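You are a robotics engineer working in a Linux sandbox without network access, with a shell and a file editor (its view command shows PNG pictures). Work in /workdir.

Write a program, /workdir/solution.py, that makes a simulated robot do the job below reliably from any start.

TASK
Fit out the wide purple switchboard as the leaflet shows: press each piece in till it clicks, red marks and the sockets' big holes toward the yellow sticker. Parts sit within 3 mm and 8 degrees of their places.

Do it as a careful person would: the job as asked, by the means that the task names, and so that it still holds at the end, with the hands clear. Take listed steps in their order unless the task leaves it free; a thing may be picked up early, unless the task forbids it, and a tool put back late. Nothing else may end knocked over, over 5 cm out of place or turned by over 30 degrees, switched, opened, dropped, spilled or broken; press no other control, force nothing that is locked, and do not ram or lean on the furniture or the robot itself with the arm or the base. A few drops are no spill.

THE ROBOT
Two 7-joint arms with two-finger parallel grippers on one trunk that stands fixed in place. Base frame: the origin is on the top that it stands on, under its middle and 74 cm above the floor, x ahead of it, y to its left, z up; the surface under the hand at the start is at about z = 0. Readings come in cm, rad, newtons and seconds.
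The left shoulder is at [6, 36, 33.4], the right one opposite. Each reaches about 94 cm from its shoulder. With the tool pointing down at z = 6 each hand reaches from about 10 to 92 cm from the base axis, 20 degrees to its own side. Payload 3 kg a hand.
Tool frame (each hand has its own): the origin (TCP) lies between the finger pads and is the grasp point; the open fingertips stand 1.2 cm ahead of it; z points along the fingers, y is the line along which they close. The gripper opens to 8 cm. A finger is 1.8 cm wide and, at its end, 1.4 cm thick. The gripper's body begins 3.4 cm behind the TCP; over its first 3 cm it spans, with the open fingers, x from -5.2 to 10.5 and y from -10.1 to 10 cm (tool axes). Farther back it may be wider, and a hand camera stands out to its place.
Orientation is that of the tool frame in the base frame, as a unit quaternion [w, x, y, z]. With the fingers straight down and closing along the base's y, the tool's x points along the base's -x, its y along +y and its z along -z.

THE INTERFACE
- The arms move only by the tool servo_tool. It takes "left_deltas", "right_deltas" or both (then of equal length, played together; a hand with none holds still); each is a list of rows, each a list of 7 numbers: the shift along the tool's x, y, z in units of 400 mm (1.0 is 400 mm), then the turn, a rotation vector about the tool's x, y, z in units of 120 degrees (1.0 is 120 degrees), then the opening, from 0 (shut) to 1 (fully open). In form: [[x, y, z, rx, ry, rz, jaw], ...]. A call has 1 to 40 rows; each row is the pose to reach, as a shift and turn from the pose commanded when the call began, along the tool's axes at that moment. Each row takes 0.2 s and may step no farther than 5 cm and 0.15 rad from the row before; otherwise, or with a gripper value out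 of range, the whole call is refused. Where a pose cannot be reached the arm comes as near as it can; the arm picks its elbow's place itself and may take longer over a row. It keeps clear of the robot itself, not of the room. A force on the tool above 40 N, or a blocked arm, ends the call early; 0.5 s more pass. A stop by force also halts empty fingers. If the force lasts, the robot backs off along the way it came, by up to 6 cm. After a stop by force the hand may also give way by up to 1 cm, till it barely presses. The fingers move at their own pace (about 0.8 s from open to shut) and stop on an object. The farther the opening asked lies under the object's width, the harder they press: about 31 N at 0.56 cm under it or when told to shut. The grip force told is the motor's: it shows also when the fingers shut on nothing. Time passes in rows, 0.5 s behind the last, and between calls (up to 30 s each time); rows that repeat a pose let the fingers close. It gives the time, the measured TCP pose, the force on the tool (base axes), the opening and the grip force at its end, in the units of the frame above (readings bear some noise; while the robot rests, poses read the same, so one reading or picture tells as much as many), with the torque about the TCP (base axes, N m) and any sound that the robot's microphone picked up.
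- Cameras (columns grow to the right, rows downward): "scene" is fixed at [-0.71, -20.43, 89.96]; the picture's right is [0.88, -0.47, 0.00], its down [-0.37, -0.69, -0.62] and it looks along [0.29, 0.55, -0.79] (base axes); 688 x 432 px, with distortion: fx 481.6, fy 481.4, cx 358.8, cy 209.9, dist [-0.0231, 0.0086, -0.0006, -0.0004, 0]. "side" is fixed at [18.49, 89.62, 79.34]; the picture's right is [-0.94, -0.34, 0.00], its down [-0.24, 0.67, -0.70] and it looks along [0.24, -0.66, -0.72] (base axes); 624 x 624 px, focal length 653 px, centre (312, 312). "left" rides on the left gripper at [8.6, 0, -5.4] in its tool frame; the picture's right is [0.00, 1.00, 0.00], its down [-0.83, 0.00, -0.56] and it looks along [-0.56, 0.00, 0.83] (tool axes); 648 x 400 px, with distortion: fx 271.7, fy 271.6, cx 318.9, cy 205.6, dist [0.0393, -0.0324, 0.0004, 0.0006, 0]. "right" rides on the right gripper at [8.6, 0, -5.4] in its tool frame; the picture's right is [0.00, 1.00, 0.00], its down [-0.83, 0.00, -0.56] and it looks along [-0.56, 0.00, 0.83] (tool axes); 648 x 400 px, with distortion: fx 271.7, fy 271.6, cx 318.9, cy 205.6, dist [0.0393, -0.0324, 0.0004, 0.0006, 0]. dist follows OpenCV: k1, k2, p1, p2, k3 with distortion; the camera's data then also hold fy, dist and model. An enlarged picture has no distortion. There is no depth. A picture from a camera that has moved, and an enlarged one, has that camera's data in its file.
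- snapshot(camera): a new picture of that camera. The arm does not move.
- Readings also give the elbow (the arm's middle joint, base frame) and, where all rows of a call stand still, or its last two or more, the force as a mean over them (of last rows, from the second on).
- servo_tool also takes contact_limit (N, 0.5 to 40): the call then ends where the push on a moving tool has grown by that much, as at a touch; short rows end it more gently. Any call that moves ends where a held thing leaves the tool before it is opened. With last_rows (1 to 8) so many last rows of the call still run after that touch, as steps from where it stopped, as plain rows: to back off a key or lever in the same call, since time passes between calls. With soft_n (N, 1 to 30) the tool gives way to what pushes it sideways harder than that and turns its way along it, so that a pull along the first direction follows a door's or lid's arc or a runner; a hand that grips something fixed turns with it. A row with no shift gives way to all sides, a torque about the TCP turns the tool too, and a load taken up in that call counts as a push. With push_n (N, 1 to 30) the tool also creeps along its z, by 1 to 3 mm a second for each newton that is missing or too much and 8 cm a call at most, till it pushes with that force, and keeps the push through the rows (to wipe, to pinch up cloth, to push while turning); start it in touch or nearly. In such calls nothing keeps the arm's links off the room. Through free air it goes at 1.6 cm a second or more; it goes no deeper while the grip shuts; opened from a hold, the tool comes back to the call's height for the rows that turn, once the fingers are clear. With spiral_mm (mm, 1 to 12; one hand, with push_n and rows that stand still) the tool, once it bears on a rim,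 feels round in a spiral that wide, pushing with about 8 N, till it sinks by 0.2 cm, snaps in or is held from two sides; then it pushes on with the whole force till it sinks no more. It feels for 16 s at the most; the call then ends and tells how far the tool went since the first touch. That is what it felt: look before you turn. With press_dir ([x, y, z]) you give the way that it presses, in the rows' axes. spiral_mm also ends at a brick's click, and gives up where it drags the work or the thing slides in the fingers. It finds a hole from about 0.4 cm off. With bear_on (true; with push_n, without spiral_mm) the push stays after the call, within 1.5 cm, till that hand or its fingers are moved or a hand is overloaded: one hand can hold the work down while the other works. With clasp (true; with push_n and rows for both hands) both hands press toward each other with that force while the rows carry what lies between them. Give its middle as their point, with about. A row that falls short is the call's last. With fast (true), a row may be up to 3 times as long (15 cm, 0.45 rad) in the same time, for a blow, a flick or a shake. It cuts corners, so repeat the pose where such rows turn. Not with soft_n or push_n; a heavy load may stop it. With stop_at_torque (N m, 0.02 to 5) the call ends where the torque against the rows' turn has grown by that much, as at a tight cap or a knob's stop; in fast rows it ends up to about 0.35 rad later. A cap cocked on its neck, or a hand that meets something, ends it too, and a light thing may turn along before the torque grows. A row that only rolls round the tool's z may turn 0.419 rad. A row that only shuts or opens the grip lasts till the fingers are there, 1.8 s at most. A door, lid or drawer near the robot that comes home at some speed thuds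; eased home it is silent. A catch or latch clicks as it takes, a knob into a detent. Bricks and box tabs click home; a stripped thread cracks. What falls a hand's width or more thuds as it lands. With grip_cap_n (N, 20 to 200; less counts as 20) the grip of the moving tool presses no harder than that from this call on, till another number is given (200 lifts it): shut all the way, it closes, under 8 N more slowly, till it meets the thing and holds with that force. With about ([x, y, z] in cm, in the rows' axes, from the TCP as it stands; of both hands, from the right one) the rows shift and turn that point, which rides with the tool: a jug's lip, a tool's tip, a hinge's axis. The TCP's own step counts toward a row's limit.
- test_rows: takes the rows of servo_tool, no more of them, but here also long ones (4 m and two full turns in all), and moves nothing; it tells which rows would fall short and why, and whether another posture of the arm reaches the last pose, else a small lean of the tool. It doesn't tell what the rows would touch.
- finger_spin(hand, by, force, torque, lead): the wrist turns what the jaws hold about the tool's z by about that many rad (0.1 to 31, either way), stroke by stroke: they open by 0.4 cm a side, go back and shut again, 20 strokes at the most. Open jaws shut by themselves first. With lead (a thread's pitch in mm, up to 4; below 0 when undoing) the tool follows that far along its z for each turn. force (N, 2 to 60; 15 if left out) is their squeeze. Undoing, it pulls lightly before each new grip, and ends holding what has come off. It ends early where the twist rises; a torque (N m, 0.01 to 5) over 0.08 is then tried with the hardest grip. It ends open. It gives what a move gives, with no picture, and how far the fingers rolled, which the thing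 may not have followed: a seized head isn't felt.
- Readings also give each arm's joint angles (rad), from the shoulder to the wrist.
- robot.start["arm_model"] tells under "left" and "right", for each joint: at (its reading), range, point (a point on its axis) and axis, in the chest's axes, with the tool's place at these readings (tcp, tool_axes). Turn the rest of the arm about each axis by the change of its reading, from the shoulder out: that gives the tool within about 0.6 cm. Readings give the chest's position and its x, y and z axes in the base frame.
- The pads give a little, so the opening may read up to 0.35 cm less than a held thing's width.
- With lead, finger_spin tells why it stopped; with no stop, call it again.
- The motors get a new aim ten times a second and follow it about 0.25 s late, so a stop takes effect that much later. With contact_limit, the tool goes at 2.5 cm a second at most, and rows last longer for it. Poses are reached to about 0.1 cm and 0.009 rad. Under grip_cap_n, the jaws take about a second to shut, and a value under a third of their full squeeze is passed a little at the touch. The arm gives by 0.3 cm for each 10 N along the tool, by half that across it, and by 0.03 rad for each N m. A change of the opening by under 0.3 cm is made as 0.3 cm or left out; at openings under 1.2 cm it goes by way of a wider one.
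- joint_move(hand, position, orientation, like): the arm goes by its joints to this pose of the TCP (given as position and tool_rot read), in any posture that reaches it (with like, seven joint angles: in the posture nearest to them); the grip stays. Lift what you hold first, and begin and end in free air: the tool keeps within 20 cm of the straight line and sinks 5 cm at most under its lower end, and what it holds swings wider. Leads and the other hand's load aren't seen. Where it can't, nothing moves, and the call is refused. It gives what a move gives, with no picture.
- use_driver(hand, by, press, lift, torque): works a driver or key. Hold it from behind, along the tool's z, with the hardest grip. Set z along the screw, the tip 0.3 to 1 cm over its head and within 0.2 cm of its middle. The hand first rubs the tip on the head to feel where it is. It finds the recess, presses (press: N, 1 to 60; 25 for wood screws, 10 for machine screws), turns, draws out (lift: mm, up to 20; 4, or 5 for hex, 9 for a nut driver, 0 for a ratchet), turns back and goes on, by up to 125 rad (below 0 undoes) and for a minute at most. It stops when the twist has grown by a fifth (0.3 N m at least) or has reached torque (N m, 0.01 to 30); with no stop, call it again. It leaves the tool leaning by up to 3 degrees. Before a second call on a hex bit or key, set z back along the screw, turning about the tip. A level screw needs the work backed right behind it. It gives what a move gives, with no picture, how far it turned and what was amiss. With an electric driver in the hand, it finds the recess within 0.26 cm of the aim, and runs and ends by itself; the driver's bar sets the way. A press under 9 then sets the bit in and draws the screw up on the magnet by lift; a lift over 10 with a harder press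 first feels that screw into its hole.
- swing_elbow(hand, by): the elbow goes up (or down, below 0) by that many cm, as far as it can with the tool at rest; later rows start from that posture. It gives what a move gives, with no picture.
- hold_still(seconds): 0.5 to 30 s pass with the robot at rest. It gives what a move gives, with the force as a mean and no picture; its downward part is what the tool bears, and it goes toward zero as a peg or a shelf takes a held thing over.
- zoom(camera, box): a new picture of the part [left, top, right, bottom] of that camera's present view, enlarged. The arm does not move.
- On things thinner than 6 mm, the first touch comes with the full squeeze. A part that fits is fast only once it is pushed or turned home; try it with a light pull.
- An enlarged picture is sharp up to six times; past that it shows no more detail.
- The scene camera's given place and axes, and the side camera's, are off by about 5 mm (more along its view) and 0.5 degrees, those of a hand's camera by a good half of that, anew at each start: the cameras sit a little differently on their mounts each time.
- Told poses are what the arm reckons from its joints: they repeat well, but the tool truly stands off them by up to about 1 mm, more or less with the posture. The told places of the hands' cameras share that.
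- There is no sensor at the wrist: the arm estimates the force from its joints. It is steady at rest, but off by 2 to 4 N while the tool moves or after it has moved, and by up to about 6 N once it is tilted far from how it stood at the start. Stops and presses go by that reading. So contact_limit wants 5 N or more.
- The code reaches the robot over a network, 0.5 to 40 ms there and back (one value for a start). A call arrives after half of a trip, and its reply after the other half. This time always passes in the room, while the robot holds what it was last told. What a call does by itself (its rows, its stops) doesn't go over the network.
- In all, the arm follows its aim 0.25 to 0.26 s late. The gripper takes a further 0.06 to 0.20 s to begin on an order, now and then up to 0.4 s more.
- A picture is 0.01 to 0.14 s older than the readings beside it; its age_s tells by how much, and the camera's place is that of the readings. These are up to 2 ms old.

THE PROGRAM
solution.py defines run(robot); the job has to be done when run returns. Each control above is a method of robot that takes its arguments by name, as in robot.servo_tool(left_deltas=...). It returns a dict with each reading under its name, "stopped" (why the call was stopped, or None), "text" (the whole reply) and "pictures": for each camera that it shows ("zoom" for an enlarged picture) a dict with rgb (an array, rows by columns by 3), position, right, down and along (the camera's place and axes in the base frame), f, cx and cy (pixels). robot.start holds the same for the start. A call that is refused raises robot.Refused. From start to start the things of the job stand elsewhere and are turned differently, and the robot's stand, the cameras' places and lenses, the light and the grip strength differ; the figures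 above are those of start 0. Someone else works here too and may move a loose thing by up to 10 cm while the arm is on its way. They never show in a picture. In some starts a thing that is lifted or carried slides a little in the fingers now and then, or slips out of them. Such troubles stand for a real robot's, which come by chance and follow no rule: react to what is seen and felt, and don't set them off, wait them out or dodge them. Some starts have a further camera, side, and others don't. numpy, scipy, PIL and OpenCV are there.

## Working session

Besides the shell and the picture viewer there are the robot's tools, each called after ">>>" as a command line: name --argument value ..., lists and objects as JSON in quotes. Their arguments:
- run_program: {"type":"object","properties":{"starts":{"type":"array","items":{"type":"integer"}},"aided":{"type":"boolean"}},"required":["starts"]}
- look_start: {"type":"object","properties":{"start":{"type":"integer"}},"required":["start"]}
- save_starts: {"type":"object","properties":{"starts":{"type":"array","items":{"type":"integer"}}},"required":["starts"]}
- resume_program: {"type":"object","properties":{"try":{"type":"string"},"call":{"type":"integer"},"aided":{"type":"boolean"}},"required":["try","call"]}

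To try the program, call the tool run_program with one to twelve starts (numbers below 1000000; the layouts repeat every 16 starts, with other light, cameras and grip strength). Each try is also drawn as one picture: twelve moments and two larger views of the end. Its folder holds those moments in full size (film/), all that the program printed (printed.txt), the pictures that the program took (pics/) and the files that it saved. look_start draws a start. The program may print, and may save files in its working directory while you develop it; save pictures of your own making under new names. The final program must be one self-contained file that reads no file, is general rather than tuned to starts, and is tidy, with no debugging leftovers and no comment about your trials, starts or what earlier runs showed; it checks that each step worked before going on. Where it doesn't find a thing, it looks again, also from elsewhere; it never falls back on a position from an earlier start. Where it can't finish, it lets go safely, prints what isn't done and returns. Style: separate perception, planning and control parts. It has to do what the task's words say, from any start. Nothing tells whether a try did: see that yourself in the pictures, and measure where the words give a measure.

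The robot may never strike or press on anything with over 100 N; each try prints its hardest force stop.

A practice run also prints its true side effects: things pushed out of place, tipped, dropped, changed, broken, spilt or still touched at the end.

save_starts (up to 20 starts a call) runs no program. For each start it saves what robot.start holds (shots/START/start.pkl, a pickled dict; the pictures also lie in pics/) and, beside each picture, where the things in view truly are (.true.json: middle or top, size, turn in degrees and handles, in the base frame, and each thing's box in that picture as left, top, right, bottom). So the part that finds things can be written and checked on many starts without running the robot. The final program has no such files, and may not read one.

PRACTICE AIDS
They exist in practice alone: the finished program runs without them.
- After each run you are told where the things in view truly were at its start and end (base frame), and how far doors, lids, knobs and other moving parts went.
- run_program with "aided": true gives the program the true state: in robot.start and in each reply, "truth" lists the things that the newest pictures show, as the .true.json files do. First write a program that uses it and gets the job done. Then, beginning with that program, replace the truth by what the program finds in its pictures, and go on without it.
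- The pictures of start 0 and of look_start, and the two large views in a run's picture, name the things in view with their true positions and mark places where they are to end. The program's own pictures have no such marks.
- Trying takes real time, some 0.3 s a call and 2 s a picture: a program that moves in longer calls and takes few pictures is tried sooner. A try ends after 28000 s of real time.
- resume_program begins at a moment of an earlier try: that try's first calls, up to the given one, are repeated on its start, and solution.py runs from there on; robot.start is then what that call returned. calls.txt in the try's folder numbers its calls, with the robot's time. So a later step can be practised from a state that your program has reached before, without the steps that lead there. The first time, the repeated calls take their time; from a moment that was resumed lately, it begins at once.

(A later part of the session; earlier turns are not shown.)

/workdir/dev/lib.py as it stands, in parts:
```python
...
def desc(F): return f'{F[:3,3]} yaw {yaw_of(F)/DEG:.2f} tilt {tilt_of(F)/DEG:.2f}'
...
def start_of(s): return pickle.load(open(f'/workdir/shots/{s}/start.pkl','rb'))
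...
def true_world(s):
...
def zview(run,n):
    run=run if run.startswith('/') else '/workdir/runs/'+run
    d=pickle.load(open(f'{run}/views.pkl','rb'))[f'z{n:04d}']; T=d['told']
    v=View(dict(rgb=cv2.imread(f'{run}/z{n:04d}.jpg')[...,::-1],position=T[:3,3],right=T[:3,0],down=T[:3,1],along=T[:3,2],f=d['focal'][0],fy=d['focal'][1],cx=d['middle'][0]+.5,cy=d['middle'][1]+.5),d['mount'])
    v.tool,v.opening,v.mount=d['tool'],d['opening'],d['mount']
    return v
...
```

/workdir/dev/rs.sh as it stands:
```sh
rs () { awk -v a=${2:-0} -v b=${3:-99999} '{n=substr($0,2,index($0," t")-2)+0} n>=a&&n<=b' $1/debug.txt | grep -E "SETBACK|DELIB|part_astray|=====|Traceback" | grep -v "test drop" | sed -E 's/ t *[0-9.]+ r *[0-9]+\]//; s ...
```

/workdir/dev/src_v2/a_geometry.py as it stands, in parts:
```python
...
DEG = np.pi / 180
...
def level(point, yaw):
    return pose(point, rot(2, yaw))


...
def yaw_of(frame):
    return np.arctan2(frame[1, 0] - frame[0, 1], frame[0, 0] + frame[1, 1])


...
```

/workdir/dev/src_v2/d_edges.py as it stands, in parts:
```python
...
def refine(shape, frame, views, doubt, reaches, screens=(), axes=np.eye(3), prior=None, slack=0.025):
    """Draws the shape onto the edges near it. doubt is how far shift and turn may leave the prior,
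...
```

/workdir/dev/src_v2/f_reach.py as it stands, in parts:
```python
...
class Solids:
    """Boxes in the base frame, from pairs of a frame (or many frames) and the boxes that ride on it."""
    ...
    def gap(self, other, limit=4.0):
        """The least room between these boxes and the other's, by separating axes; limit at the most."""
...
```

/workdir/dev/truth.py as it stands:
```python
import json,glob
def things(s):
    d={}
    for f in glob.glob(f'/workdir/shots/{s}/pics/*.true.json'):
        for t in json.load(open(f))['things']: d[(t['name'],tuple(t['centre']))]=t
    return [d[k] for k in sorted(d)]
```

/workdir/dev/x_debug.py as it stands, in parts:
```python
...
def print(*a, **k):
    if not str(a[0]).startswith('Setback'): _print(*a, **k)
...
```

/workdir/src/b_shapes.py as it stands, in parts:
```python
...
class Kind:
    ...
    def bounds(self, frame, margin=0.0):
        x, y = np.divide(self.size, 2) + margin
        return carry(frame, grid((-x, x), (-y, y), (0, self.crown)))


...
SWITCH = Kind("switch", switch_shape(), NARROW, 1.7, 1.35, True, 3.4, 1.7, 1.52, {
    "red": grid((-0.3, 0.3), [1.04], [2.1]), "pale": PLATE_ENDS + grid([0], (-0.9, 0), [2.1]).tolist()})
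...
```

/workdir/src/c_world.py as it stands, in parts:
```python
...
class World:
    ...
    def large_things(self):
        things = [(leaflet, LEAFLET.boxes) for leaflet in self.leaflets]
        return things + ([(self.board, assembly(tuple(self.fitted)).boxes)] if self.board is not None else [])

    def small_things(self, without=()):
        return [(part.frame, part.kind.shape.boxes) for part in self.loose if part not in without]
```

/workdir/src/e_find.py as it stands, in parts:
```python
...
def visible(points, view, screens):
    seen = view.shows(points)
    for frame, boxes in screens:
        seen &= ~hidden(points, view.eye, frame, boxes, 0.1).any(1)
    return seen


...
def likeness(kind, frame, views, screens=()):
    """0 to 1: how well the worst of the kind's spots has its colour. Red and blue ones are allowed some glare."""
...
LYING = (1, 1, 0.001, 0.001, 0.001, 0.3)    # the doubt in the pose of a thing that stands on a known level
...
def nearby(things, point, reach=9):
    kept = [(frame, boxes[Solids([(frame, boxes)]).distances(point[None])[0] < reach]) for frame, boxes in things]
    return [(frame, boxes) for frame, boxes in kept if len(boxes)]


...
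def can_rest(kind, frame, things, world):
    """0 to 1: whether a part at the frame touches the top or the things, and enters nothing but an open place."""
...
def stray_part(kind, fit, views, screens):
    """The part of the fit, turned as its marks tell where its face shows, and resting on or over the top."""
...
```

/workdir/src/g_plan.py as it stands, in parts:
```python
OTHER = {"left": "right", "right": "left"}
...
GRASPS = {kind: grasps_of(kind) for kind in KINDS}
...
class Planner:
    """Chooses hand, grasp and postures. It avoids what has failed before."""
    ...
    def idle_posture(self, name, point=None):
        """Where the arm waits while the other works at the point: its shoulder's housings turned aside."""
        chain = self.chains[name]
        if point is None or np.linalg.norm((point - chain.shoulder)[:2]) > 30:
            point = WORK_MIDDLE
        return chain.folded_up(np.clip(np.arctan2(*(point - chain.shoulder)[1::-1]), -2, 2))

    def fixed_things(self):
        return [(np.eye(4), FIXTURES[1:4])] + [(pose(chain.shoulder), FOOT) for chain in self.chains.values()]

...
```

View /tmp/a.png

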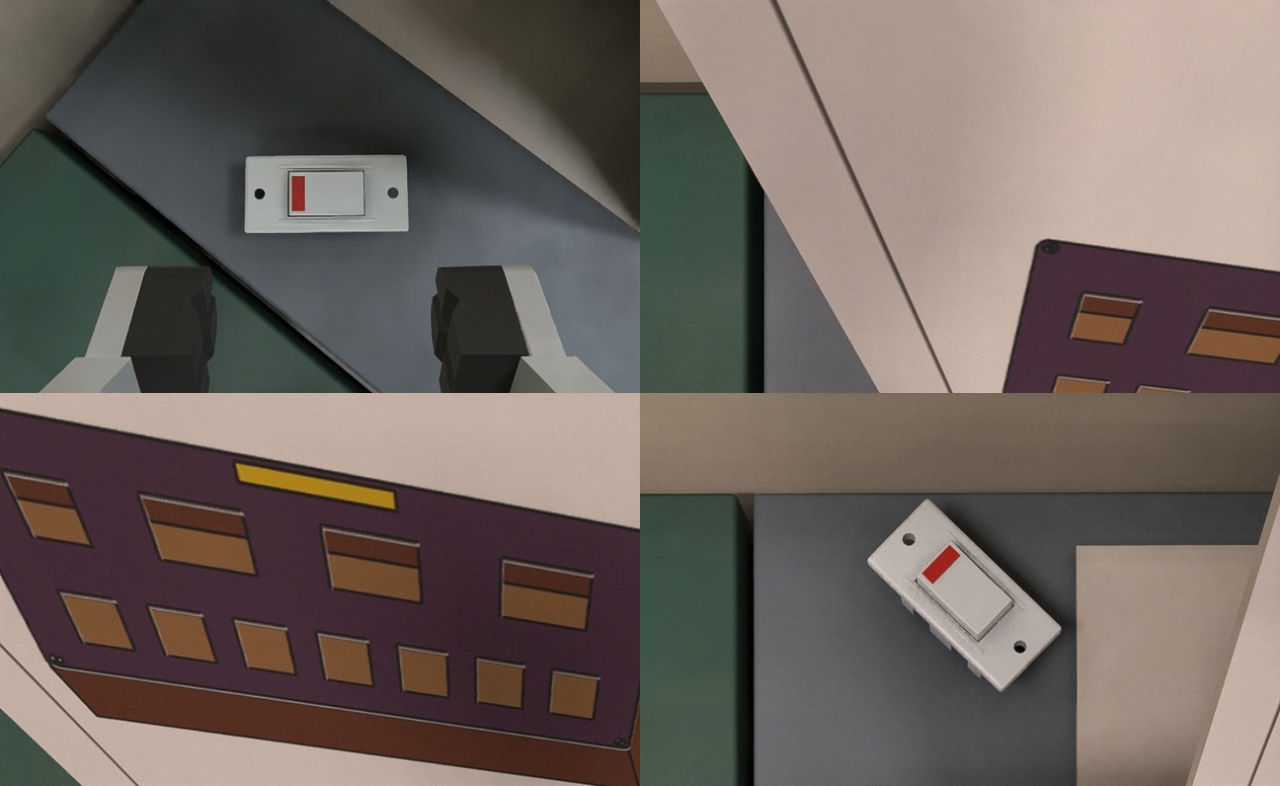

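```bash
cd /workdir/dev; export OMP_NUM_THREADS=1; cat > c76.py <<'E'
from lib import *
for s in range(16):
    w=true_world(s)
    print(s,'leaflet',w.leaflets[0][:2,3],round(yaw_of(w.leaflets[0])/DEG,1),[(p.kind.name,p.frame[:2,3].round(0).tolist()) for p in w.loose if p.frame[0,3]>48])
E
python3 c76.py; cd ../runs; . ../dev/rs.sh; for r in 042_start*; do echo "== $r $(grep -c . $r/calls.txt) calls"; [ $r != 042_start76 ] && rs $r | grep -v '~' | cut -c1-150; done
```

```text
0 leaflet [52.25 24.5 ] -90.0 [('blank', [59.0, 53.0])]
1 leaflet [45.251  6.132] -89.0 [('blank', [55.0, 33.0])]
2 leaflet [52.55 34.  ] -90.0 []
3 leaflet [52.25 14.5 ] -90.0 [('blank', [54.0, 43.0]), ('socket', [53.0, -15.0])]
4 leaflet [47.25  9.5 ] -90.0 [('switch', [50.0, 37.0])]
5 leaflet [50.463 18.995] -87.0 []
6 leaflet [52.25 24.5 ] -90.0 [('switch', [60.0, 52.0])]
7 leaflet [52.25 14.5 ] -90.0 [('regulator', [52.0, -18.0])]
8 leaflet [52.25 14.5 ] -90.0 [('switch', [57.0, 42.0]), ('regulator', [55.0, -14.0])]
9 leaflet [51.55  6.1 ] -90.0 [('switch', [49.0, 32.0])]
10 leaflet [52.25 24.5 ] -90.0 []
11 leaflet [51.756 11.837] -92.0 []
12 leaflet [47.25  9.5 ] -90.0 [('switch', [58.0, 37.0])]
13 leaflet [47.25  9.5 ] -90.0 [('regulator', [50.0, -14.0])]
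14 leaflet [47.25  9.5 ] -90.0 [('switch', [57.0, 38.0])]
15 leaflet [51.551 15.068] -91.0 [('switch', [54.0, 41.0])]
== 042_start72 413 calls
[ 232 !! a part slipped out of the left hand
[ 310 !! the neon indicator has to be taken in another way
[ 312 !! the neon indicator has to be taken in another way
== 042_start73 356 calls
== 042_start74 427 calls
[ 25 !! the fingers did not close on the socket
[ 51 => socket left from [36.43 -4.32 0.05] y168.4 t1.1 cost 2.8 grasp 0.0 w 5.6 p0 r0 o0.0 sh0.0 direct
== 042_start75 350 calls
== 042_start76 1062 calls
== 042_start77 505 calls
[ 138 => fuse holder right from [33.06 21.29 4.23] y91.7 t0.2 cost 0.4 grasp 0.0 w 5.8 p0 r0 o0.0 sh0.0 PRESS
[ 291 !! the right hand does not reach the blank
[ 313 !! the right hand fell short
[ 322 !! the right hand does not reach the blank
[ 343 !! the right hand fell short
[ 346 => blank right from [12.18 24.94 0.02] y159.6 t0.5 cost 20.9 grasp 6.5 w 2.7 p-15 r0 o-2.2 sh0.25 STAGE [27. 33. 0.] y-43.5 t0.0
[ 352 !! the right hand does not reach the blank
[ 373 !! the right hand fell short
[ 376 => blank left from [12.17 24.93 0.02] y159.6 t0.5 cost 23.9 grasp 14.7 w 2.7 p45 r-8 o2.2 sh0.4 STAGE [27. 33. 0.] y-43.5 t0.0
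== 042_start79 399 calls
== 042_start80 479 calls
[ 107 !! the fuse holder does not stand in its place
[ 131 => fuse holder right from [41.77 37.1 5.01] y128.7 t1.3 cost 2.0 grasp 0.7 w 2.7 p-15 r0 o0.0 sh0 STAGE [33. 3. 0.] y180.0 t0.0
[ 156 => fuse holder left from [32.83 3.11 0.03] y0.1 t1.2 cost 2.1 grasp 0.0 w 5.8 p0 r0 o0.0 sh0.0 direct
[ 464 => fuse left from [41.44 36.66 4.38] y-93.2 t0.5 cost 1.3 grasp 0.0 w 3.6 p0 r0 o0.0 sh0.0 PRESS
== 042_start81 400 calls
[ 142 !! the fingers did not close on the switch
[ 175 !! the left arm finds no free way
[ 180 !! the left arm finds no free way
== 042_start83 435 calls
[ 99 !! a part slipped out of the right hand
[ 123 => fuse holder left from [ 38.2 -10.95 1.08] y53.9 t77.5 cost 10.0 grasp 8.5 w 5.8 p75 r0 o0.0 sh0 STAGE [18. 0. 0.72] y-90.0 t20.0
[ 421 => fuse right from [39.12 24.05 4.47] y-89.2 t0.3 cost 0.1 grasp 0.0 w 3.6 p0 r0 o0.0 sh0.0 PRESS
== 042_start92 471 calls
[ 114 !! the fingers did not close on the fuse holder
== 042_start94 485 calls
[ 350 !! a part slipped out of the right hand
[ 409 => fuse right from [-9.56 10.58 0.99] y177.5 t91.8 cost 11.3 grasp 8.3 PINCH 3.6 STAGE [ 34.04 -11.02 1.29] y42.5 t91.8
[ 421 !! a part slipped out of the right hand
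[ 443 => fuse left from [20.13 1.73 1.2 ] y-138.7 t65.9 cost 17.8 grasp 12.6 w 1.8 p60 r8 o1.5 sh0.5 STAGE [ 27. -12. 0.11] y-90.0 t5.0
```

```bash
cd /workdir/dev; export OMP_NUM_THREADS=1; cat > c76b.py <<'E'
from lib import *
run='042_start76'
views=[zview(run,n) for n in (297,299,301)]
w=true_world(12); w.loose=[]
print(desc(w.leaflets[0]))
w.leaflets[0][:2,3]=(47.42,9.55)
things=w.large_things(); pt=np.array([64.5,34.2,1.1])
screens=nearby(things,pt)
F=level((64.18,34.15,0),-44.2*DEG)
for vs in (views,views[2:]):
    fit=refine(SWITCH.contour,F,vs,LYING,(0.25,0.15,0.1),screens,slack=0.08)
    p=stray_part(SWITCH,fit,vs,screens)
    print(fit.support,fit.seen,p.score,can_rest(SWITCH,fit.frame,things,w),[likeness(SWITCH,fit.frame,[v],screens) for v in vs])
for v in views: print(v.eye, visible(pt[None],v,screens))
E
python3 c76b.py; cd ../runs; awk '{n=$0; sub(/^\[ */,"",n); n=n+0; if (n>=283 && n<=392) print}' 042_start77/debug.txt | grep -v "board_near\|find_leads" | cut -c1-250 | head -120
```

```text
[47.25  9.5   0.  ] yaw -90.00 tilt 60.00
0.9714285714285714 34.0 0.12353186246819398 1.0 [0.0, 0.0, 1.0]
0.9714285714285714 34.0 0.9714285714285714 1.0 [1.0]
[55.672 26.17  28.511] [False]
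[51.693 18.251 28.451] [False]
[51.631 34.273 28.551] [ True]
[ 283 t 530.0 r  525]       servo r 2  [26.93  2.96  8.85] F [-0.6  3.8 -0.2] o 6.41   q [ 0.99  0.2   0.08  2.59 -0.04  0.34 -0.5 ]
[ 284 t 530.0 r  525] board_tracked [30.74 10.41  4.97] y-88.0 t0.4 sup 0.91 n 123 (0.0s)
[ 284 t 530.0 r  526] part_in_place [26.98  3.1   3.6 ] y-88.2 t0.3 sup 1.00 n 40 (0.1s)
[ 284 t 530.0 r  526] height_in_place switch 0.002 (0.1s)
[ 285 t 531.5 r  526]       servo r 4  [27.    3.13 14.07] F [1.  0.4 0.4] o 6.41   q [ 0.98  0.05  0.1   2.59 -0.    0.5  -0.54]
[ 285 t 531.5 r  536] next_transfer =========== blank (10.8, -4, -1.35) right from [12.25 24.88 -0.  ] y159.6 t0.0 cost 13.8 grasp 6.5 w 2.7 p-15 r0 o-2.2 sh0.25 STAGE [27. 33.  0.] y-43.0 t0.0 (3.5s)
[ 286 t 536.0 r  538]       joint l 0  [46.6  42.31 71.56] F [1.2 1.8 1.1] o 6.36   q [ 0.98 -0.18 -1.02  1.1   0.03  2.2  -0.02]
[ 287 t 538.0 r  539]       joint r 0  [11.4  21.88 14.02] F [-1.1 -0.4  1.1] o 6.41   q [ 0.78  0.42  0.65  2.25 -0.67  0.36  0.48]
[ 288 t 538.0 r  540] review blank [12.19 24.91 -0.  ] y159.8 t0.0 (0.1s)
[ 289 t 539.5 r  541]       servo r 1  [11.4  21.88 14.01] F [-1.1 -0.6  2.1] o 4.51   q [ 0.78  0.42  0.64  2.25 -0.67  0.35  0.48]
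[ 290 t 543.8 r  543]       servo r 19 {'contact_limit': 12} [11.34 21.85  5.16] F [ 0.6 -0.3  3.1] o 4.51   q [ 0.99  0.61  0.38  2.17 -0.92  0.21  0.68]
[ 291 t 546.4 r  545]       servo r 11 {'contact_limit': 12} [11.39 22.37  2.94] F [-1.1 -0.8  3.2] o 4.51   q [ 1.03  0.67  0.34  2.13 -0.94  0.19  0.7 ]
[ 291 t 546.4 r  545] !!!!!! SETBACK the right hand does not reach the blank
[ 292 t 547.9 r  545]       servo r 5  [11.26 21.88 14.01] F [-0.8 -0.1  1.7] o 4.51   q [ 0.8   0.41  0.63  2.25 -0.66  0.35  0.48]
[ 293 t 550.8 r  547]       joint r 0  [55.84 -0.36 51.4 ] F [0.8 1.5 0.3] o 4.51   q [ 0.91  0.05 -0.22  1.61 -0.26  1.3   0.19]
[ 294 t 552.8 r  548]       joint r 0  [ 46.2  -42.09  71.93] F [-0.6 -0.4  0.9] o 4.51   q [ 0.93 -0.19 -0.95  1.11  0.02  2.19 -0.01]
[ 295 t 554.5 r  549]       joint l 0  [36.24 -7.98 42.59] F [2.  0.1 1.8] o 6.36   q [ 1.36  0.21 -0.64  1.6   0.52  1.84  0.73]
[ 296 t 555.4 r  549]       servo l 1  [36.29 -8.04 42.66] F [2.4 0.9 0.8] o 7.95   q [ 1.36  0.21 -0.64  1.6   0.52  1.83  0.72]
[ 302 t 558.5 r  554]       joint l 0  [36.34 39.91 42.71] F [ 2.  -0.1  0.4] o 7.95   q [ 0.49 -0.45 -0.48  2.19 -0.15  1.95  0.1 ]
[ 308 t 592.0 r  667]       joint l 0  [46.79 42.45 71.42] F [ 0.8 -0.6 -0.7] o 7.95   q [ 1.04 -0.18 -1.07  1.1   0.02  2.2  -0.01]
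[ 309 t 593.3 r  668]       joint r 0  [ 51.45 -21.17  65.51] F [-1.2 -0.7  1.1] o 4.51   q [ 1.   -0.07 -0.71  1.28  0.12  1.95  0.18]
[ 310 t 596.2 r  670]       joint r 0  [16.   24.97 14.74] F [-2.3 -0.3  1.9] o 4.51   q [1.13 0.56 0.15 1.8  0.56 1.06 0.92]
[ 311 t 597.7 r  671]       servo r 3  [16.   24.97 14.74] F [-2.2 -0.3  1.9] o 8.01   q [1.13 0.56 0.15 1.8  0.56 1.06 0.92]
[ 313 t 598.7 r  673]       servo r 5  [16.   24.97 14.74] F [-2.3 -0.4  1.8] o 8.01   q [1.13 0.56 0.15 1.8  0.56 1.06 0.92]
[ 313 t 598.7 r  673] !!!!!! SETBACK the right hand fell short
[ 315 t 600.3 r  674]       servo r 5  [19.94 17.02 14.73] F [-1.2  2.   0.1] o 8.01   q [1.04 0.4  0.13 2.04 0.58 1.04 0.78]
[ 316 t 600.3 r  689] part_astray blank near [11.9  24.92  1.09] views 3: [12.2  24.91  0.  ] y159.7 t0.0 score 1.00 sup 1.00 (9.9s)
[ 316 t 600.3 r  689] search missing [] (65.6s)
[ 316 t 600.3 r  695] next_transfer =========== blank (10.8, -4, -1.35) right from [12.2  24.91  0.  ] y159.7 t0.0 cost 17.3 grasp 10.2 w 2.7 p-15 r0 o-2.2 sh0.25 STAGE [27. 33.  0.] y-43.5 t0.0 (3.6s)
[ 317 t 615.5 r  702]       joint r 0  [25.41 18.27 15.03] F [-2.  -2.   0.3] o 8.01   q [ 0.81  0.36  0.4   2.15 -0.03  0.63  0.4 ]
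[ 318 t 616.8 r  703]       joint r 0  [11.63 21.88 14.02] F [-1.8  0.3  1.8] o 8.01   q [ 0.77  0.42  0.65  2.26 -0.48  0.33  0.04]
[ 319 t 616.8 r  704] review blank [12.18 24.94 -0.  ] y159.8 t0.0 (0.2s)
[ 320 t 618.3 r  705]       servo r 1  [11.6  21.88 14.  ] F [-1.7  0.   1.6] o 5.4   q [ 0.77  0.42  0.65  2.26 -0.48  0.32  0.04]
[ 321 t 622.6 r  708]       servo r 19 {'contact_limit': 12} [11.61 21.9   5.13] F [-1.3  1.2  2.8] o 5.4   q [ 0.99  0.61  0.39  2.2  -0.67  0.17  0.19]
[ 322 t 625.2 r  710]       servo r 11 {'contact_limit': 12} [11.49 22.58  2.77] F [-2.  -1.2  1.4] o 5.4   q [ 1.04  0.67  0.33  2.15 -0.7   0.14  0.22]
[ 322 t 625.2 r  710] !!!!!! SETBACK the right hand does not reach the blank
[ 323 t 626.7 r  711]       servo r 5  [11.57 21.91 14.04] F [-1.6 -0.6  0.6] o 5.4   q [ 0.78  0.42  0.65  2.26 -0.48  0.33  0.04]
[ 324 t 629.1 r  713]       joint r 0  [55.28  0.46 50.92] F [-1.2  0.5  0.3] o 5.4   q [ 0.83  0.04 -0.14  1.62 -0.19  1.28  0.02]
[ 325 t 631.2 r  714]       joint r 0  [ 46.24 -42.21  72.01] F [-0.9 -1.2  4. ] o 5.4   q [ 0.94 -0.18 -0.98  1.1   0.02  2.2  -0.02]
[ 326 t 632.8 r  715]       joint l 0  [37.3  -4.45 42.64] F [ 2.5 -2.2  1.1] o 7.95   q [ 1.41  0.15 -0.72  1.67  0.47  1.83  0.68]
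[ 332 t 635.1 r  722]       joint l 0  [37.28 43.62 42.62] F [ 3.8  0.1 -0.1] o 7.95   q [ 0.61 -0.45 -0.65  2.15 -0.23  1.96  0.07]
[ 338 t 667.7 r  809]       joint l 0  [46.71 42.43 71.4 ] F [-0.2  0.7  1.1] o 7.95   q [ 1.06 -0.19 -1.08  1.1   0.01  2.2  -0.01]
[ 339 t 668.9 r  810]       joint r 0  [ 51.57 -21.4   65.72] F [-1.8 -0.1  2.6] o 5.4   q [ 1.01 -0.06 -0.74  1.26  0.13  1.97  0.18]
[ 340 t 671.0 r  812]       joint r 0  [15.94 24.99 14.75] F [-2.4  1.   0.8] o 5.4   q [1.13 0.56 0.16 1.8  0.56 1.06 0.93]
[ 341 t 672.6 r  813]       servo r 3  [15.96 24.98 14.75] F [-2.7  1.5  0.8] o 8.01   q [1.13 0.56 0.16 1.8  0.56 1.06 0.93]
[ 343 t 673.5 r  815]       servo r 5  [15.99 25.2  14.72] F [-3.2  0.8  0.8] o 8.01   q [1.13 0.56 0.16 1.79 0.56 1.06 0.93]
[ 343 t 673.5 r  815] !!!!!! SETBACK the right hand fell short
[ 345 t 675.1 r  818]       servo r 5  [19.97 17.05 14.87] F [-4.6  1.7  1.8] o 8.01   q [1.04 0.4  0.14 2.04 0.57 1.04 0.79]
[ 346 t 675.1 r  830] part_astray blank near [11.86 24.97  1.06] views 3: [12.18 24.94  0.02] y159.6 t0.5 score 1.00 sup 1.00 (9.4s)
[ 346 t 675.1 r  830] search missing [] (64.9s)
[ 346 t 675.1 r  834] next_transfer =========== blank (10.8, -4, -1.35) right from [12.18 24.94  0.02] y159.6 t0.5 cost 20.9 grasp 6.5 w 2.7 p-15 r0 o-2.2 sh0.25 STAGE [27. 33.  0.] y-43.5 t0.0 (3.2s)
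[ 347 t 689.4 r  842]       joint r 0  [25.67 18.1  15.01] F [ 1.  -1.2  0.9] o 8.01   q [ 0.81  0.36  0.41  2.14 -0.13  0.65  0.63]
[ 348 t 691.1 r  843]       joint r 0  [11.36 21.89 14.01] F [0.1 1.2 2. ] o 8.01   q [ 0.75  0.43  0.67  2.25 -0.68  0.37  0.48]
[ 349 t 691.1 r  844] review blank [12.18 24.89  0.02] y159.9 t0.5 (0.1s)
[ 350 t 692.5 r  845]       servo r 1  [11.38 21.89 14.  ] F [0.  1.2 1.9] o 4.51   q [ 0.75  0.43  0.67  2.25 -0.67  0.37  0.48]
[ 351 t 696.8 r  848]       servo r 19 {'contact_limit': 12} [11.31 21.97  5.19] F [ 0.6 -1.4  2.3] o 4.51   q [ 0.95  0.62  0.42  2.17 -0.89  0.23  0.65]
[ 352 t 699.3 r  850]       servo r 11 {'contact_limit': 12} [11.34 22.45  2.99] F [-1.8 -1.3  4.1] o 4.51   q [ 1.02  0.67  0.35  2.13 -0.95  0.19  0.71]
[ 352 t 699.3 r  850] !!!!!! SETBACK the right hand does not reach the blank
[ 353 t 700.9 r  851]       servo r 5  [11.45 21.92 13.95] F [-2.7  0.1  2.5] o 4.51   q [ 0.77  0.42  0.65  2.25 -0.66  0.36  0.47]
[ 354 t 703.2 r  853]       joint r 0  [55.96 -0.47 51.24] F [1.2 0.9 1.7] o 4.51   q [ 0.85  0.05 -0.16  1.61 -0.26  1.3   0.19]
[ 355 t 705.3 r  855]       joint r 0  [ 46.22 -42.22  71.94] F [-0.9  1.1  2. ] o 4.51   q [ 0.94 -0.18 -0.96  1.1   0.02  2.2  -0.02]
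[ 356 t 707.2 r  856]       joint l 0  [34.09 -6.34 42.61] F [ 2.4 -1.2  0.4] o 7.95   q [ 1.62  0.12 -0.86  1.72  0.49  1.79  0.74]
[ 362 t 710.0 r  862]       joint l 0  [34.1  41.68 42.68] F [ 3.6 -2.2  2.3] o 7.95   q [ 0.51 -0.54 -0.53  2.24 -0.2   1.97  0.1 ]
[ 368 t 742.7 r  969]       joint l 0  [46.79 42.44 71.34] F [ 1.2 -1.9 -0.4] o 7.95   q [ 1.08 -0.2  -1.09  1.1   0.    2.2   0.  ]
[ 369 t 744.1 r  971]       joint r 0  [ 51.61 -21.35  65.51] F [ 0.  -1.3  0.4] o 4.51   q [ 1.01 -0.07 -0.73  1.27  0.12  1.96  0.17]
[ 370 t 746.2 r  972]       joint r 0  [15.93 24.89 14.56] F [-2.3 -0.5  0.8] o 4.51   q [1.13 0.56 0.16 1.81 0.57 1.05 0.92]
[ 371 t 747.7 r  973]       servo r 3  [15.95 24.88 14.61] F [-2.6  0.   0.4] o 8.01   q [1.13 0.56 0.16 1.81 0.57 1.05 0.92]
[ 373 t 748.7 r  975]       servo r 5  [16.1  25.15 14.64] F [-4.4  0.6  0.5] o 8.01   q [1.13 0.56 0.16 1.79 0.56 1.06 0.92]
[ 373 t 748.7 r  975] !!!!!! SETBACK the right hand fell short
[ 375 t 750.3 r  977]       servo r 5  [19.94 16.94 14.62] F [-3.3  1.5  0.6] o 8.01   q [1.04 0.4  0.13 2.04 0.57 1.03 0.79]
[ 376 t 750.3 r  992] part_astray blank near [11.89 24.86  0.96] views 3: [12.17 24.93  0.02] y159.6 t0.5 score 1.00 sup 1.00 (10.3s)
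[ 376 t 750.3 r  992] search missing [] (74.8s)
[ 376 t 750.3 r  998] next_transfer =========== blank (10.8, -4, -1.35) left from [12.17 24.93  0.02] y159.6 t0.5 cost 23.9 grasp 14.7 w 2.7 p45 r-8 o2.2 sh0.4 STAGE [27. 33.  0.] y-43.5 t0.0 (4.9s)
[ 377 t 766.6 r 1007]       joint r 0  [30.4  16.14 26.71] F [-2.5  1.1 -0.2] o 8.01   q [ 1.04  0.26 -0.04  1.89  0.47  1.24  0.65]
[ 378 t 768.8 r 1009]       joint r 0  [ 46.18 -42.25  71.95] F [-1.3  0.2  2.6] o 8.01   q [ 0.94 -0.19 -0.96  1.11  0.02  2.19 -0.01]
[ 379 t 770.2 r 1010]       joint l 0  [49.99 29.64 59.34] F [-0.4  0.9  2. ] o 7.95   q [ 1.26 -0.22 -0.99  1.48 -0.06  2.01  0.04]
[ 380 t 773.2 r 1013]       joint l 0  [11.36 20.18 13.94] F [ 0.9 -3.4  1.1] o 7.95   q [ 2.2  -0.34 -0.89  2.92 -0.38  1.28  0.25]
[ 381 t 773.2 r 1014] review blank [12.13 25.03  0.02] y159.3 t0.5 (0.2s)
[ 382 t 774.9 r 1015]       servo l 1  [11.36 20.17 13.95] F [ 1.3 -3.4  1.3] o 5.35   q [ 2.2  -0.34 -0.89  2.92 -0.38  1.28  0.25]
[ 383 t 779.6 r 1018]       servo l 21 {'contact_limit': 12} [11.24 20.19  4.34] F [ 1.9 -2.1  1.1] o 5.35   q [ 2.28  0.28 -0.78  2.89  0.12  0.84 -0.13]
[ 384 t 782.4 r 1020]       servo l 11 {'contact_limit': 12} [11.37 22.38  2.21] F [ 1.3 -3.   0.8] o 5.35   q [ 2.22  0.36 -0.67  2.93  0.21  0.73 -0.2 ]
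[ 385 t 784.0 r 1022]       servo l 1  [11.36 22.38  2.21] F [ 1.2 -3.   0.8] o 2.58   q [ 2.22  0.36 -0.67  2.93  0.21  0.73 -0.2 ]
[ 386 t 785.8 r 1023]       servo l 6  [11.33 20.25 13.96] F [ 2.6 -2.1  0.4] o 2.58   q [ 2.25 -0.36 -0.95  2.92 -0.41  1.29  0.27]
[ 387 t 790.5 r 1028]       joint l 0  [30.39 36.64 14.01] F [2.2 0.  1.7] o 2.58   q [-0.13 -0.08 -0.15  2.77  0.39  1.19  0.25]
[ 388 t 795.2 r 1033]       servo l 21 {'contact_limit': 12} [30.42 36.57  4.29] F [1.1 0.3 1.5] o 2.58   q [-0.17  0.27 -0.07  2.71  0.52  0.93  0.09]
[ 389 t 798.0 r 1036]       servo l 11 {'contact_limit': 7} [29.15 35.25  2.3 ] F [0.8 2.3 1.4] o 2.58 stopped in row 11 (left hand): the force on the tool changed by as much as was asked; the commanded pose now lies on the row's line, as far along a
[ 390 t 799.0 r 1036]       servo l 1  [29.15 35.25  2.29] F [0.8 2.7 0.9] o 3.67   q [-0.16  0.33 -0.04  2.74  0.59  0.86  0.05]
[ 391 t 800.7 r 1038]       servo l 6  [30.36 36.56 14.04] F [ 2.  -0.7 -1. ] o 3.67   q [-0.17 -0.09 -0.11  2.77  0.38  1.19  0.26]
[ 391 t 800.7 r 1038] next_transfer =========== blank (10.8, -4, -1.35) right from [27. 33.  0.] y-43.5 t0.0 cost 3.4 grasp 0.0 w 5.8 p0 r0 o0.0 sh0.0 direct (0.2s)
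[ 392 t 804.4 r 1041]       joint l 0  [42.46 37.08 75.95] F [ 0.5 -0.3  1. ] o 3.67   q [ 0.07 -0.2  -0.09  1.1   0.02  2.2  -0.01]
```

```bash
cd /workdir; cat src/h_hand.py src/f_reach.py
```

```text
# ======================================================================================================
# Control: one arm with its gripper and camera
# ======================================================================================================

SHIFT_UNIT, TURN_UNIT, MOST_ROWS = 40.0, 120 * DEG, 40
GENTLE = 12    # N; the push at which a move near the work stops


class Setback(Exception):
    """A step did not go as planned."""


class Lost(Setback):
    """The room is not as the program knows it."""


class Slipped(Lost):
    """A part has left the fingers."""


class Hand:
    def __init__(self, robot, name):
        self.robot, self.name = robot, name
        self.camera = View(robot.start["pictures"][name])
        self.mount, self.calibrated = np.eye(4), False
        self.way_out = []
        self.read(robot.start)
        self.jaw = min(self.opening, FULL_OPENING)

    def read(self, reply):
        w, x, y, z = reply[self.name + "_tool_rot"]
        self.tool = pose(reply[self.name + "_position"], Rotation.from_quat([x, y, z, w]).as_matrix())
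        self.posture = np.array(reply[self.name + "_joint angles"])
        self.opening = reply[self.name + "_opening"]
        self.force = np.array(reply[self.name + "_wrist_force"])
        self.heard = str(reply.get("heard") or "")

    def play(self, poses, **options):
        """Takes the tool through the poses, one a row. Tells whether it got to the end without a stop."""
        for done in range(0, len(poses), MOST_ROWS):
            steps = inverse(self.tool) @ np.array(poses[done:done + MOST_ROWS])
            rows = np.c_[steps[:, :3, 3] / SHIFT_UNIT, rotvec(steps[:, :3, :3]) / TURN_UNIT,
                         np.full(len(steps), self.jaw / FULL_OPENING)]
            try:
                reply = self.robot.servo_tool(**{self.name + "_deltas": rows.tolist()}, **options)
            except self.robot.Refused as refusal:
                raise Setback(f"a move of the {self.name} hand was refused: {refusal}") from refusal
            if self.stopped(reply):
                return False
            if not self.is_at(poses[done + len(steps) - 1], 3, 6 * DEG):
                raise Setback(f"the {self.name} hand fell short")
        return True

    def stopped(self, reply):
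        """Takes in the reply to a move and tells whether the move was cut short."""
        self.read(reply)
        if "left the tool" in (reply["stopped"] or "") and self.jaw == 0:
            self.jaw = max(self.opening, 0.5)
            self.read(self.robot.hold_still(seconds=2))
            raise Slipped(f"a part slipped out of the {self.name} hand")
        return bool(reply["stopped"])

    def way(self, *targets, step=3.0):
        """Rows along straight lines from the tool through the targets."""
        poses = [self.tool]
        for target in targets:
            distance, angle = apart(poses[-1], target)
            shares = np.linspace(0, 1, int(max(distance / step, angle / 0.12)) + 2)[1:]
            poses += [between(poses[-1], target, share) for share in shares]
        return poses[1:]

    def move(self, *targets):
        """Goes through the targets, which should be clear of everything."""
        for way in (targets, targets[-1:]):
            if not self.play(self.way(*way) + [targets[-1]]):
                raise Setback(f"the {self.name} hand met something on its way")
            if self.is_at(targets[-1]):
                return
        raise Setback(f"the {self.name} hand fell short")

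    def is_at(self, target, distance=0.5, angle=3 * DEG):
        return alike(self.tool, target, distance, angle)

    def withdraw(self):
        """Goes back out the way that it came in."""
        way = [target for target in self.way_out if target[2, 3] > self.tool[2, 3] + 0.3]
        if way:
            self.move(*way)
        self.way_out = []

    def holds(self):
        return self.jaw == 0 and self.opening > 0.6

    def feel_toward(self, *targets, limit, step):
        """Creeps through the targets till something pushes back. Tells whether it did."""
        return not self.play(self.way(*targets, step=step), contact_limit=limit)

    def set_opening(self, opening):
        self.jaw = min(opening, FULL_OPENING)
        self.play([self.tool])

    def lower_and_let_go(self):
        """Sets what it holds on whatever lies straight below."""
        self.way_out = [raised(self.tool, max(TRAVEL_HEIGHT - self.tool[2, 3], 0))]
        self.feel_toward(raised(self.tool, 1.5 - self.tool[2, 3]), limit=7, step=0.3)
        self.set_opening(self.opening + 1)

    def jump(self, posture, tool):
        """Goes by the joints to the posture, in which the tool has this pose. Tells whether it got there."""
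        x, y, z, w = Rotation.from_matrix(tool[:3, :3]).as_quat().tolist()
        return not self.stopped(self.robot.joint_move(hand=self.name, position=tool[:3, 3].tolist(),
                                                      orientation=[w, x, y, z], like=posture.tolist()))

    def pixels(self, points):
        """Where the points lie in the whole picture of the hand's camera."""
        return self.camera.project(carry(self.camera.frame @ inverse(self.tool @ CAMERA @ self.mount), points))

    def zoom(self, box):
        picture = self.robot.zoom(camera=self.name, box=[int(round(edge)) for edge in box])["pictures"]["zoom"]
        view = View(picture, self.mount)
        self.tool = view.told @ inverse(CAMERA)
        return view

    def look(self, points):
        """A picture enlarged round the points."""
        size = self.camera.size
        pixels = np.clip(self.pixels(points), 0, size)
        half = size / 2 * np.clip((np.ptp(pixels, axis=0) + 12) / size, 1 / 6, 1).max()
        middle = np.clip((pixels.min(0) + pixels.max(0)) / 2, half, size - half)
        return self.zoom(np.r_[middle - half, middle + half])

    def look_ahead(self):
        return [self.zoom(np.r_[0, 0, self.camera.size])], self.fingers()

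    def look_all_over(self):
        half = self.camera.size / 2
        return [self.zoom(np.r_[corner, corner + half + 8]) for corner in grid((0, 1), (0, 1)) * (half - 8)]

    def fingers(self):
        return self.tool, finger_boxes(self.opening)

    def calibrate(self):
        """Finds how the camera sits on its mount from where it sees the open fingers."""
        mount = camera_mount(self.look(carry(self.tool, grid((-1, 1), (-6, 6), (-0.7, 1.2)))), self.opening)
        self.calibrated = mount is not None
        if self.calibrated:
            self.mount = mount


# ======================================================================================================
# Planning: postures and the room that they need
# ======================================================================================================

class Solids:
    """Boxes in the base frame, from pairs of a frame (or many frames) and the boxes that ride on it."""

    def __init__(self, things):
        turns, centres, halves = [], [], []
        for frames, boxes in things:
            frames = np.reshape(frames, (-1, 4, 4))
            turns.append(np.repeat(frames[:, :3, :3], len(boxes), axis=0))
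            centres.append((boxes[:, 0] @ frames[:, :3, :3].transpose(0, 2, 1) + frames[:, None, :3, 3]).reshape(-1, 3))
            halves.append(np.tile(boxes[:, 1], (len(frames), 1)))
        self.turns, self.centres, self.halves = map(np.concatenate, (turns, centres, halves))

    def distances(self, points):
        """From each point to each box; below zero inside it."""
        axes = self.turns.transpose(1, 0, 2).reshape(3, -1)
        local = (points @ axes).reshape(*points.shape[:-1], len(self.centres), 3)
        beyond = abs(local - np.einsum("mi,mij->mj", self.centres, self.turns)) - self.halves
        return np.linalg.norm(np.maximum(beyond, 0), axis=-1) + np.minimum(beyond.max(-1), 0)

    def gap(self, other, limit=4.0):
        """The least room between these boxes and the other's, by separating axes; limit at the most."""
        mine, theirs = np.nonzero(other.distances(self.centres) < np.linalg.norm(self.halves, axis=1)[:, None] + limit)
        if not len(mine):
            return limit
        a, b = self.turns[mine].transpose(0, 2, 1), other.turns[theirs].transpose(0, 2, 1)
        axes = unit(np.concatenate([a, b, np.cross(a[:, :, None], b[:, None]).reshape(-1, 9, 3)], axis=1))
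        room = abs(axes @ (self.centres[mine] - other.centres[theirs])[..., None])
        for sides, halves in ((a, self.halves[mine]), (b, other.halves[theirs])):
            room -= abs(axes @ sides.transpose(0, 2, 1)) @ halves[..., None]
        room[np.linalg.norm(axes, axis=-1) < 0.5] = -np.inf
        return min(limit, room.max(1).min())


class Chain:
    """The kinematics of one arm. A posture is a row of seven joint angles."""

    def __init__(self, start, name):
        model = start["arm_model"][name]
        self.shoulder = np.array(start["chest position"]) + np.array(model["point"][1]) @ np.array(start["chest axes"])
        self.low, self.high = np.array(model["range"]).T
        self.high[3] -= 0.08
        self.low[4], self.high[4] = -1.5, 1.5    # short of where the wrist flips over
        self.signs = np.where(np.arange(7) % 2, 1, np.sign(model["axis"][0][2]))
        self.link = ARM_BALLS[:, 0].astype(int)

    def forward(self, postures):
        """The tool's poses and the centres of the arm's balls."""
        angles = np.atleast_2d(postures) * self.signs
        turns = [rot(2, np.zeros(len(angles)))]
        for joint in range(7):
            turns.append(turns[-1] @ rot(1 if joint % 2 else 2, angles[:, joint]))
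        elbow = turns[3] @ UPPER_ARM
        wrist = elbow + turns[4] @ FOREARM
        tool = wrist + turns[6] @ WRIST
        origins = [0 * elbow] * 4 + [elbow - turns[4] @ UPPER_ARM, wrist - turns[5] @ (UPPER_ARM + FOREARM),
                                     wrist - turns[6] @ (UPPER_ARM + FOREARM),
                                     tool - turns[7] @ (UPPER_ARM + FOREARM + WRIST)]
        balls = np.einsum("knij,kj->nki", np.array(turns)[self.link], ARM_BALLS[:, 1:4])
        tools = np.tile(np.eye(4), (len(angles), 1, 1))
        tools[:, :3, :3], tools[:, :3, 3] = turns[7], tool + self.shoulder
        return tools, balls + np.array(origins)[self.link].transpose(1, 0, 2) + self.shoulder

    def postures(self, tool):
        """Postures that reach the pose, over the last joint's range in two branches; NaN where there is none."""
        q7 = np.linspace(self.low[6], self.high[6], 145) * self.signs[6]
        sixth = tool[:3, :3] @ rot(2, -q7)
        wrist = tool[:3, 3] - sixth @ WRIST - self.shoulder
        upper, fore = np.linalg.norm(UPPER_ARM), np.linalg.norm(FOREARM)
        found = []
        with np.errstate(invalid="ignore"):
            bend = np.arccos(((wrist ** 2).sum(1) - upper ** 2 - fore ** 2) / (2 * upper * fore))
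            q4 = np.arctan2(*UPPER_ARM[::2]) - np.arctan2(*FOREARM[::2]) + bend
            in_fourth, in_sixth = rot(1, -q4) @ UPPER_ARM + FOREARM, np.einsum("nji,nj->ni", sixth, wrist)
            swing = np.arccos(in_fourth[:, 2] / np.hypot(in_sixth[:, 0], in_sixth[:, 2]))
            q6 = (1.8 - swing - np.arctan2(in_sixth[:, 0], in_sixth[:, 2])) % (2 * np.pi) - 1.8
            in_fifth = np.einsum("nij,nj->ni", rot(1, q6), in_sixth) * np.sign(in_fourth[:, :1])
            q5 = -np.arctan2(in_fifth[:, 1], in_fifth[:, 0])
            for shoulder_side in (1, -1):
                third = shoulder_side * sixth @ rot(1, -q6) @ rot(2, -q5) @ rot(1, -q4)
                q1, q3 = np.arctan2(third[:, 1, 2], third[:, 0, 2]), np.arctan2(third[:, 2, 1], -third[:, 2, 0])
                q2 = shoulder_side * np.arccos(np.clip(shoulder_side * third[:, 2, 2], -1, 1))
                found.append(np.stack([q1, q2, q3, q4, q5, q6, q7], 1) * self.signs)
        return np.concatenate(found)

    def slack(self, postures):
        """How far the postures keep from the joints' limits. The elbow folds less far while the forearm is twisted."""
        room = np.minimum(postures - self.low, self.high - postures)
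        room[..., 3] -= 0.17 * np.sin(postures[..., 4]) ** 4
        return np.nan_to_num(room.min(-1), nan=-1)

    def folded_up(self, twist):
        """A posture high above the work, pointing ahead; twist turns the shoulder's housings."""
        return np.array([twist, -0.2, -twist, 1.1, 0, 2.2, 0]) * self.signs
```

```bash
cd /workdir/dev; export OMP_NUM_THREADS=1; cat > mv1.py <<'E'
from lib import *
half=int(sys.argv[1]); rng=np.random.default_rng(half); out=[]
for s in range(half,16,2):
    st=start_of(s); w=true_world(s); pl=Planner(st,w)
    post={n:pl.idle_posture(n) for n in OTHER}
    wall=max(l[0,3] for l in w.leaflets)+19.3
    bad=n=0
    for part in list(w.loose):
        F0=part.frame
        for k in range(5):
            for _ in range(50):
                a,d=rng.uniform(0,2*np.pi),rng.uniform(4,10)
                F=level(F0[:3,3]+d*np.array([np.cos(a),np.sin(a),0]),yaw_of(F0)+rng.uniform(-.3,.3))
                others=Solids(w.large_things()+w.small_things((part,))+pl.fixed_things())
                if Solids([(F,part.kind.shape.boxes)]).gap(others)>0.3 and part.kind.bounds(F)[:,0].max()<wall: break
            else: continue
            part.frame=F; t=time.time()
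            near=[o for o in w.loose if o is not part]
            picks=pl.picks(part,post,GRASPS[part.kind],near); n+=1
            if not picks:
                bad+=1; out.append((s,w.loose.index(part),F)); print(s,part.kind.name,F0[:2,3].round(0),'->',desc(F),'%.1fs'%(time.time()-t),flush=True)
        part.frame=F0
    print('layout',s,bad,n,flush=True)
pickle.dump(out,open(f'mv1_{half}.pkl','wb'))
E
(python3 mv1.py 0 > mv1_0.txt &  python3 mv1.py 1 > mv1_1.txt; wait); cat mv1_0.txt mv1_1.txt
```

```text
0 switch [22. 39.] -> [14.004 45.173  0.   ] yaw 61.11 tilt 0.00 1.3s
0 switch [22. 39.] -> [16.948 36.959  0.   ] yaw 59.89 tilt 0.00 1.7s
0 switch [24. 32.] -> [16.673 33.937  0.   ] yaw 125.96 tilt 0.00 1.7s
layout 0 3 65
2 socket [22. 35.] -> [17.472 38.837  0.   ] yaw 178.34 tilt 0.00 0.8s
2 socket [22. 35.] -> [17.309 41.12   0.   ] yaw -173.04 tilt 0.00 0.7s
2 socket [22. 35.] -> [17.291 41.572  0.   ] yaw -167.96 tilt 0.00 0.6s
2 socket [22. 35.] -> [17.038 32.102  0.   ] yaw 179.23 tilt 0.00 0.8s
2 socket [22. 35.] -> [24.448 40.677  0.   ] yaw -171.44 tilt 0.00 0.4s
2 knob [21. 28.] -> [17.14  32.089  0.   ] yaw 116.88 tilt 0.00 0.7s
2 knob [21. 28.] -> [17.354 34.874  0.   ] yaw 125.26 tilt 0.00 0.6s
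layout 2 7 65
4 switch [25. 34.] -> [16.62  31.268  0.   ] yaw -134.72 tilt 0.00 1.9s
4 knob [15.  7.] -> [8.695 2.964 0.   ] yaw 17.15 tilt 0.00 0.4s
layout 4 2 65
6 blank [21. 30.] -> [18.792 36.141  0.   ] yaw -105.29 tilt 0.00 1.4s
6 blank [21. 30.] -> [18.073 36.854  0.   ] yaw -106.80 tilt 0.00 1.5s
layout 6 2 65
8 switch [21. 39.] -> [15.899 34.996  0.   ] yaw -167.99 tilt 0.00 2.0s
8 switch [21. 39.] -> [16.538 42.156  0.   ] yaw 179.35 tilt 0.00 1.3s
8 switch [24. 31.] -> [16.824 33.021  0.   ] yaw 164.05 tilt 0.00 1.6s
layout 8 3 65
layout 10 0 65
12 switch [24. 36.] -> [17.132 30.005  0.   ] yaw 49.04 tilt 0.00 1.4s
layout 12 1 65
14 switch [57. 38.] -> [58.078 32.959  0.   ] yaw -90.45 tilt 0.00 0.5s
14 switch [57. 38.] -> [61.049 36.103  0.   ] yaw -95.37 tilt 0.00 0.5s
layout 14 2 65
1 blank [55. 33.] -> [62.051 34.566  0.   ] yaw -151.40 tilt 0.00 0.6s
1 knob [17. 24.] -> [16.273 30.434  0.   ] yaw 170.15 tilt 0.00 0.7s
1 knob [17. 24.] -> [ 8.029 25.599  0.   ] yaw 173.91 tilt 0.00 0.7s
layout 1 3 65
3 switch [20. 27.] -> [15.388 32.499  0.   ] yaw -164.53 tilt 0.00 1.9s
layout 3 1 65
5 fuse [15. 27.] -> [16.61  33.153  0.   ] yaw -45.88 tilt 0.00 3.3s
5 switch [22. 44.] -> [17.225 39.356  0.   ] yaw 31.97 tilt 0.00 1.6s
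5 switch [22. 44.] -> [14.751 45.171  0.   ] yaw 42.30 tilt 0.00 1.4s
layout 5 3 65
layout 7 0 65
layout 9 0 65
11 fuse [12. 22.] -> [ 2.36  23.493  0.   ] yaw -60.15 tilt 0.00 3.4s
layout 11 1 65
13 blank [12. 25.] -> [ 5.417 25.043  0.   ] yaw -35.94 tilt 0.00 1.8s
13 blank [12. 25.] -> [15.222 29.761  0.   ] yaw -23.11 tilt 0.00 1.3s
13 switch [20. 38.] -> [16.465 42.981  0.   ] yaw 42.26 tilt 0.00 1.3s
13 regulator [ 50. -14.] -> [ 57.212 -16.321   0.   ] yaw 18.02 tilt 0.00 0.5s
layout 13 4 65
layout 15 0 65
```

```bash
cd /workdir; ls shots/12/pics shots/14/pics runs/042_start76/pics | head -30; python3 - <<'E'
import cv2,glob,numpy as np
fs=[f for s in (12,14,0,1,4,13) for f in glob.glob(f'shots/{s}/pics/*side.png')]
print(fs)
ims=[cv2.imread(f) for f in fs[:4]]
while len(ims)<4: ims.append(ims[0]*0)
cv2.imwrite('/tmp/a.png',np.vstack([np.hstack(ims[:2]),np.hstack(ims[2:4])]))
E
```

```text
runs/042_start76/pics:
000_left.json
000_left.png
000_right.json
000_right.png
000_scene.json
000_scene.png
000_side.json
000_side.png
002_zoom.json
002_zoom.png
004_zoom.json
004_zoom.png
008_zoom.json
008_zoom.png
009_zoom.json
009_zoom.png
010_zoom.json
010_zoom.png
011_zoom.json
011_zoom.png
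012_zoom.json
012_zoom.png
016_zoom.json
016_zoom.png
017_zoom.json
017_zoom.png
018_zoom.json
018_zoom.png
019_zoom.json
['shots/12/pics/000_side.png', 'shots/14/pics/000_side.png', 'shots/0/pics/000_side.png', 'shots/1/pics/000_side.png', 'shots/4/pics/000_side.png', 'shots/13/pics/000_side.png']
```

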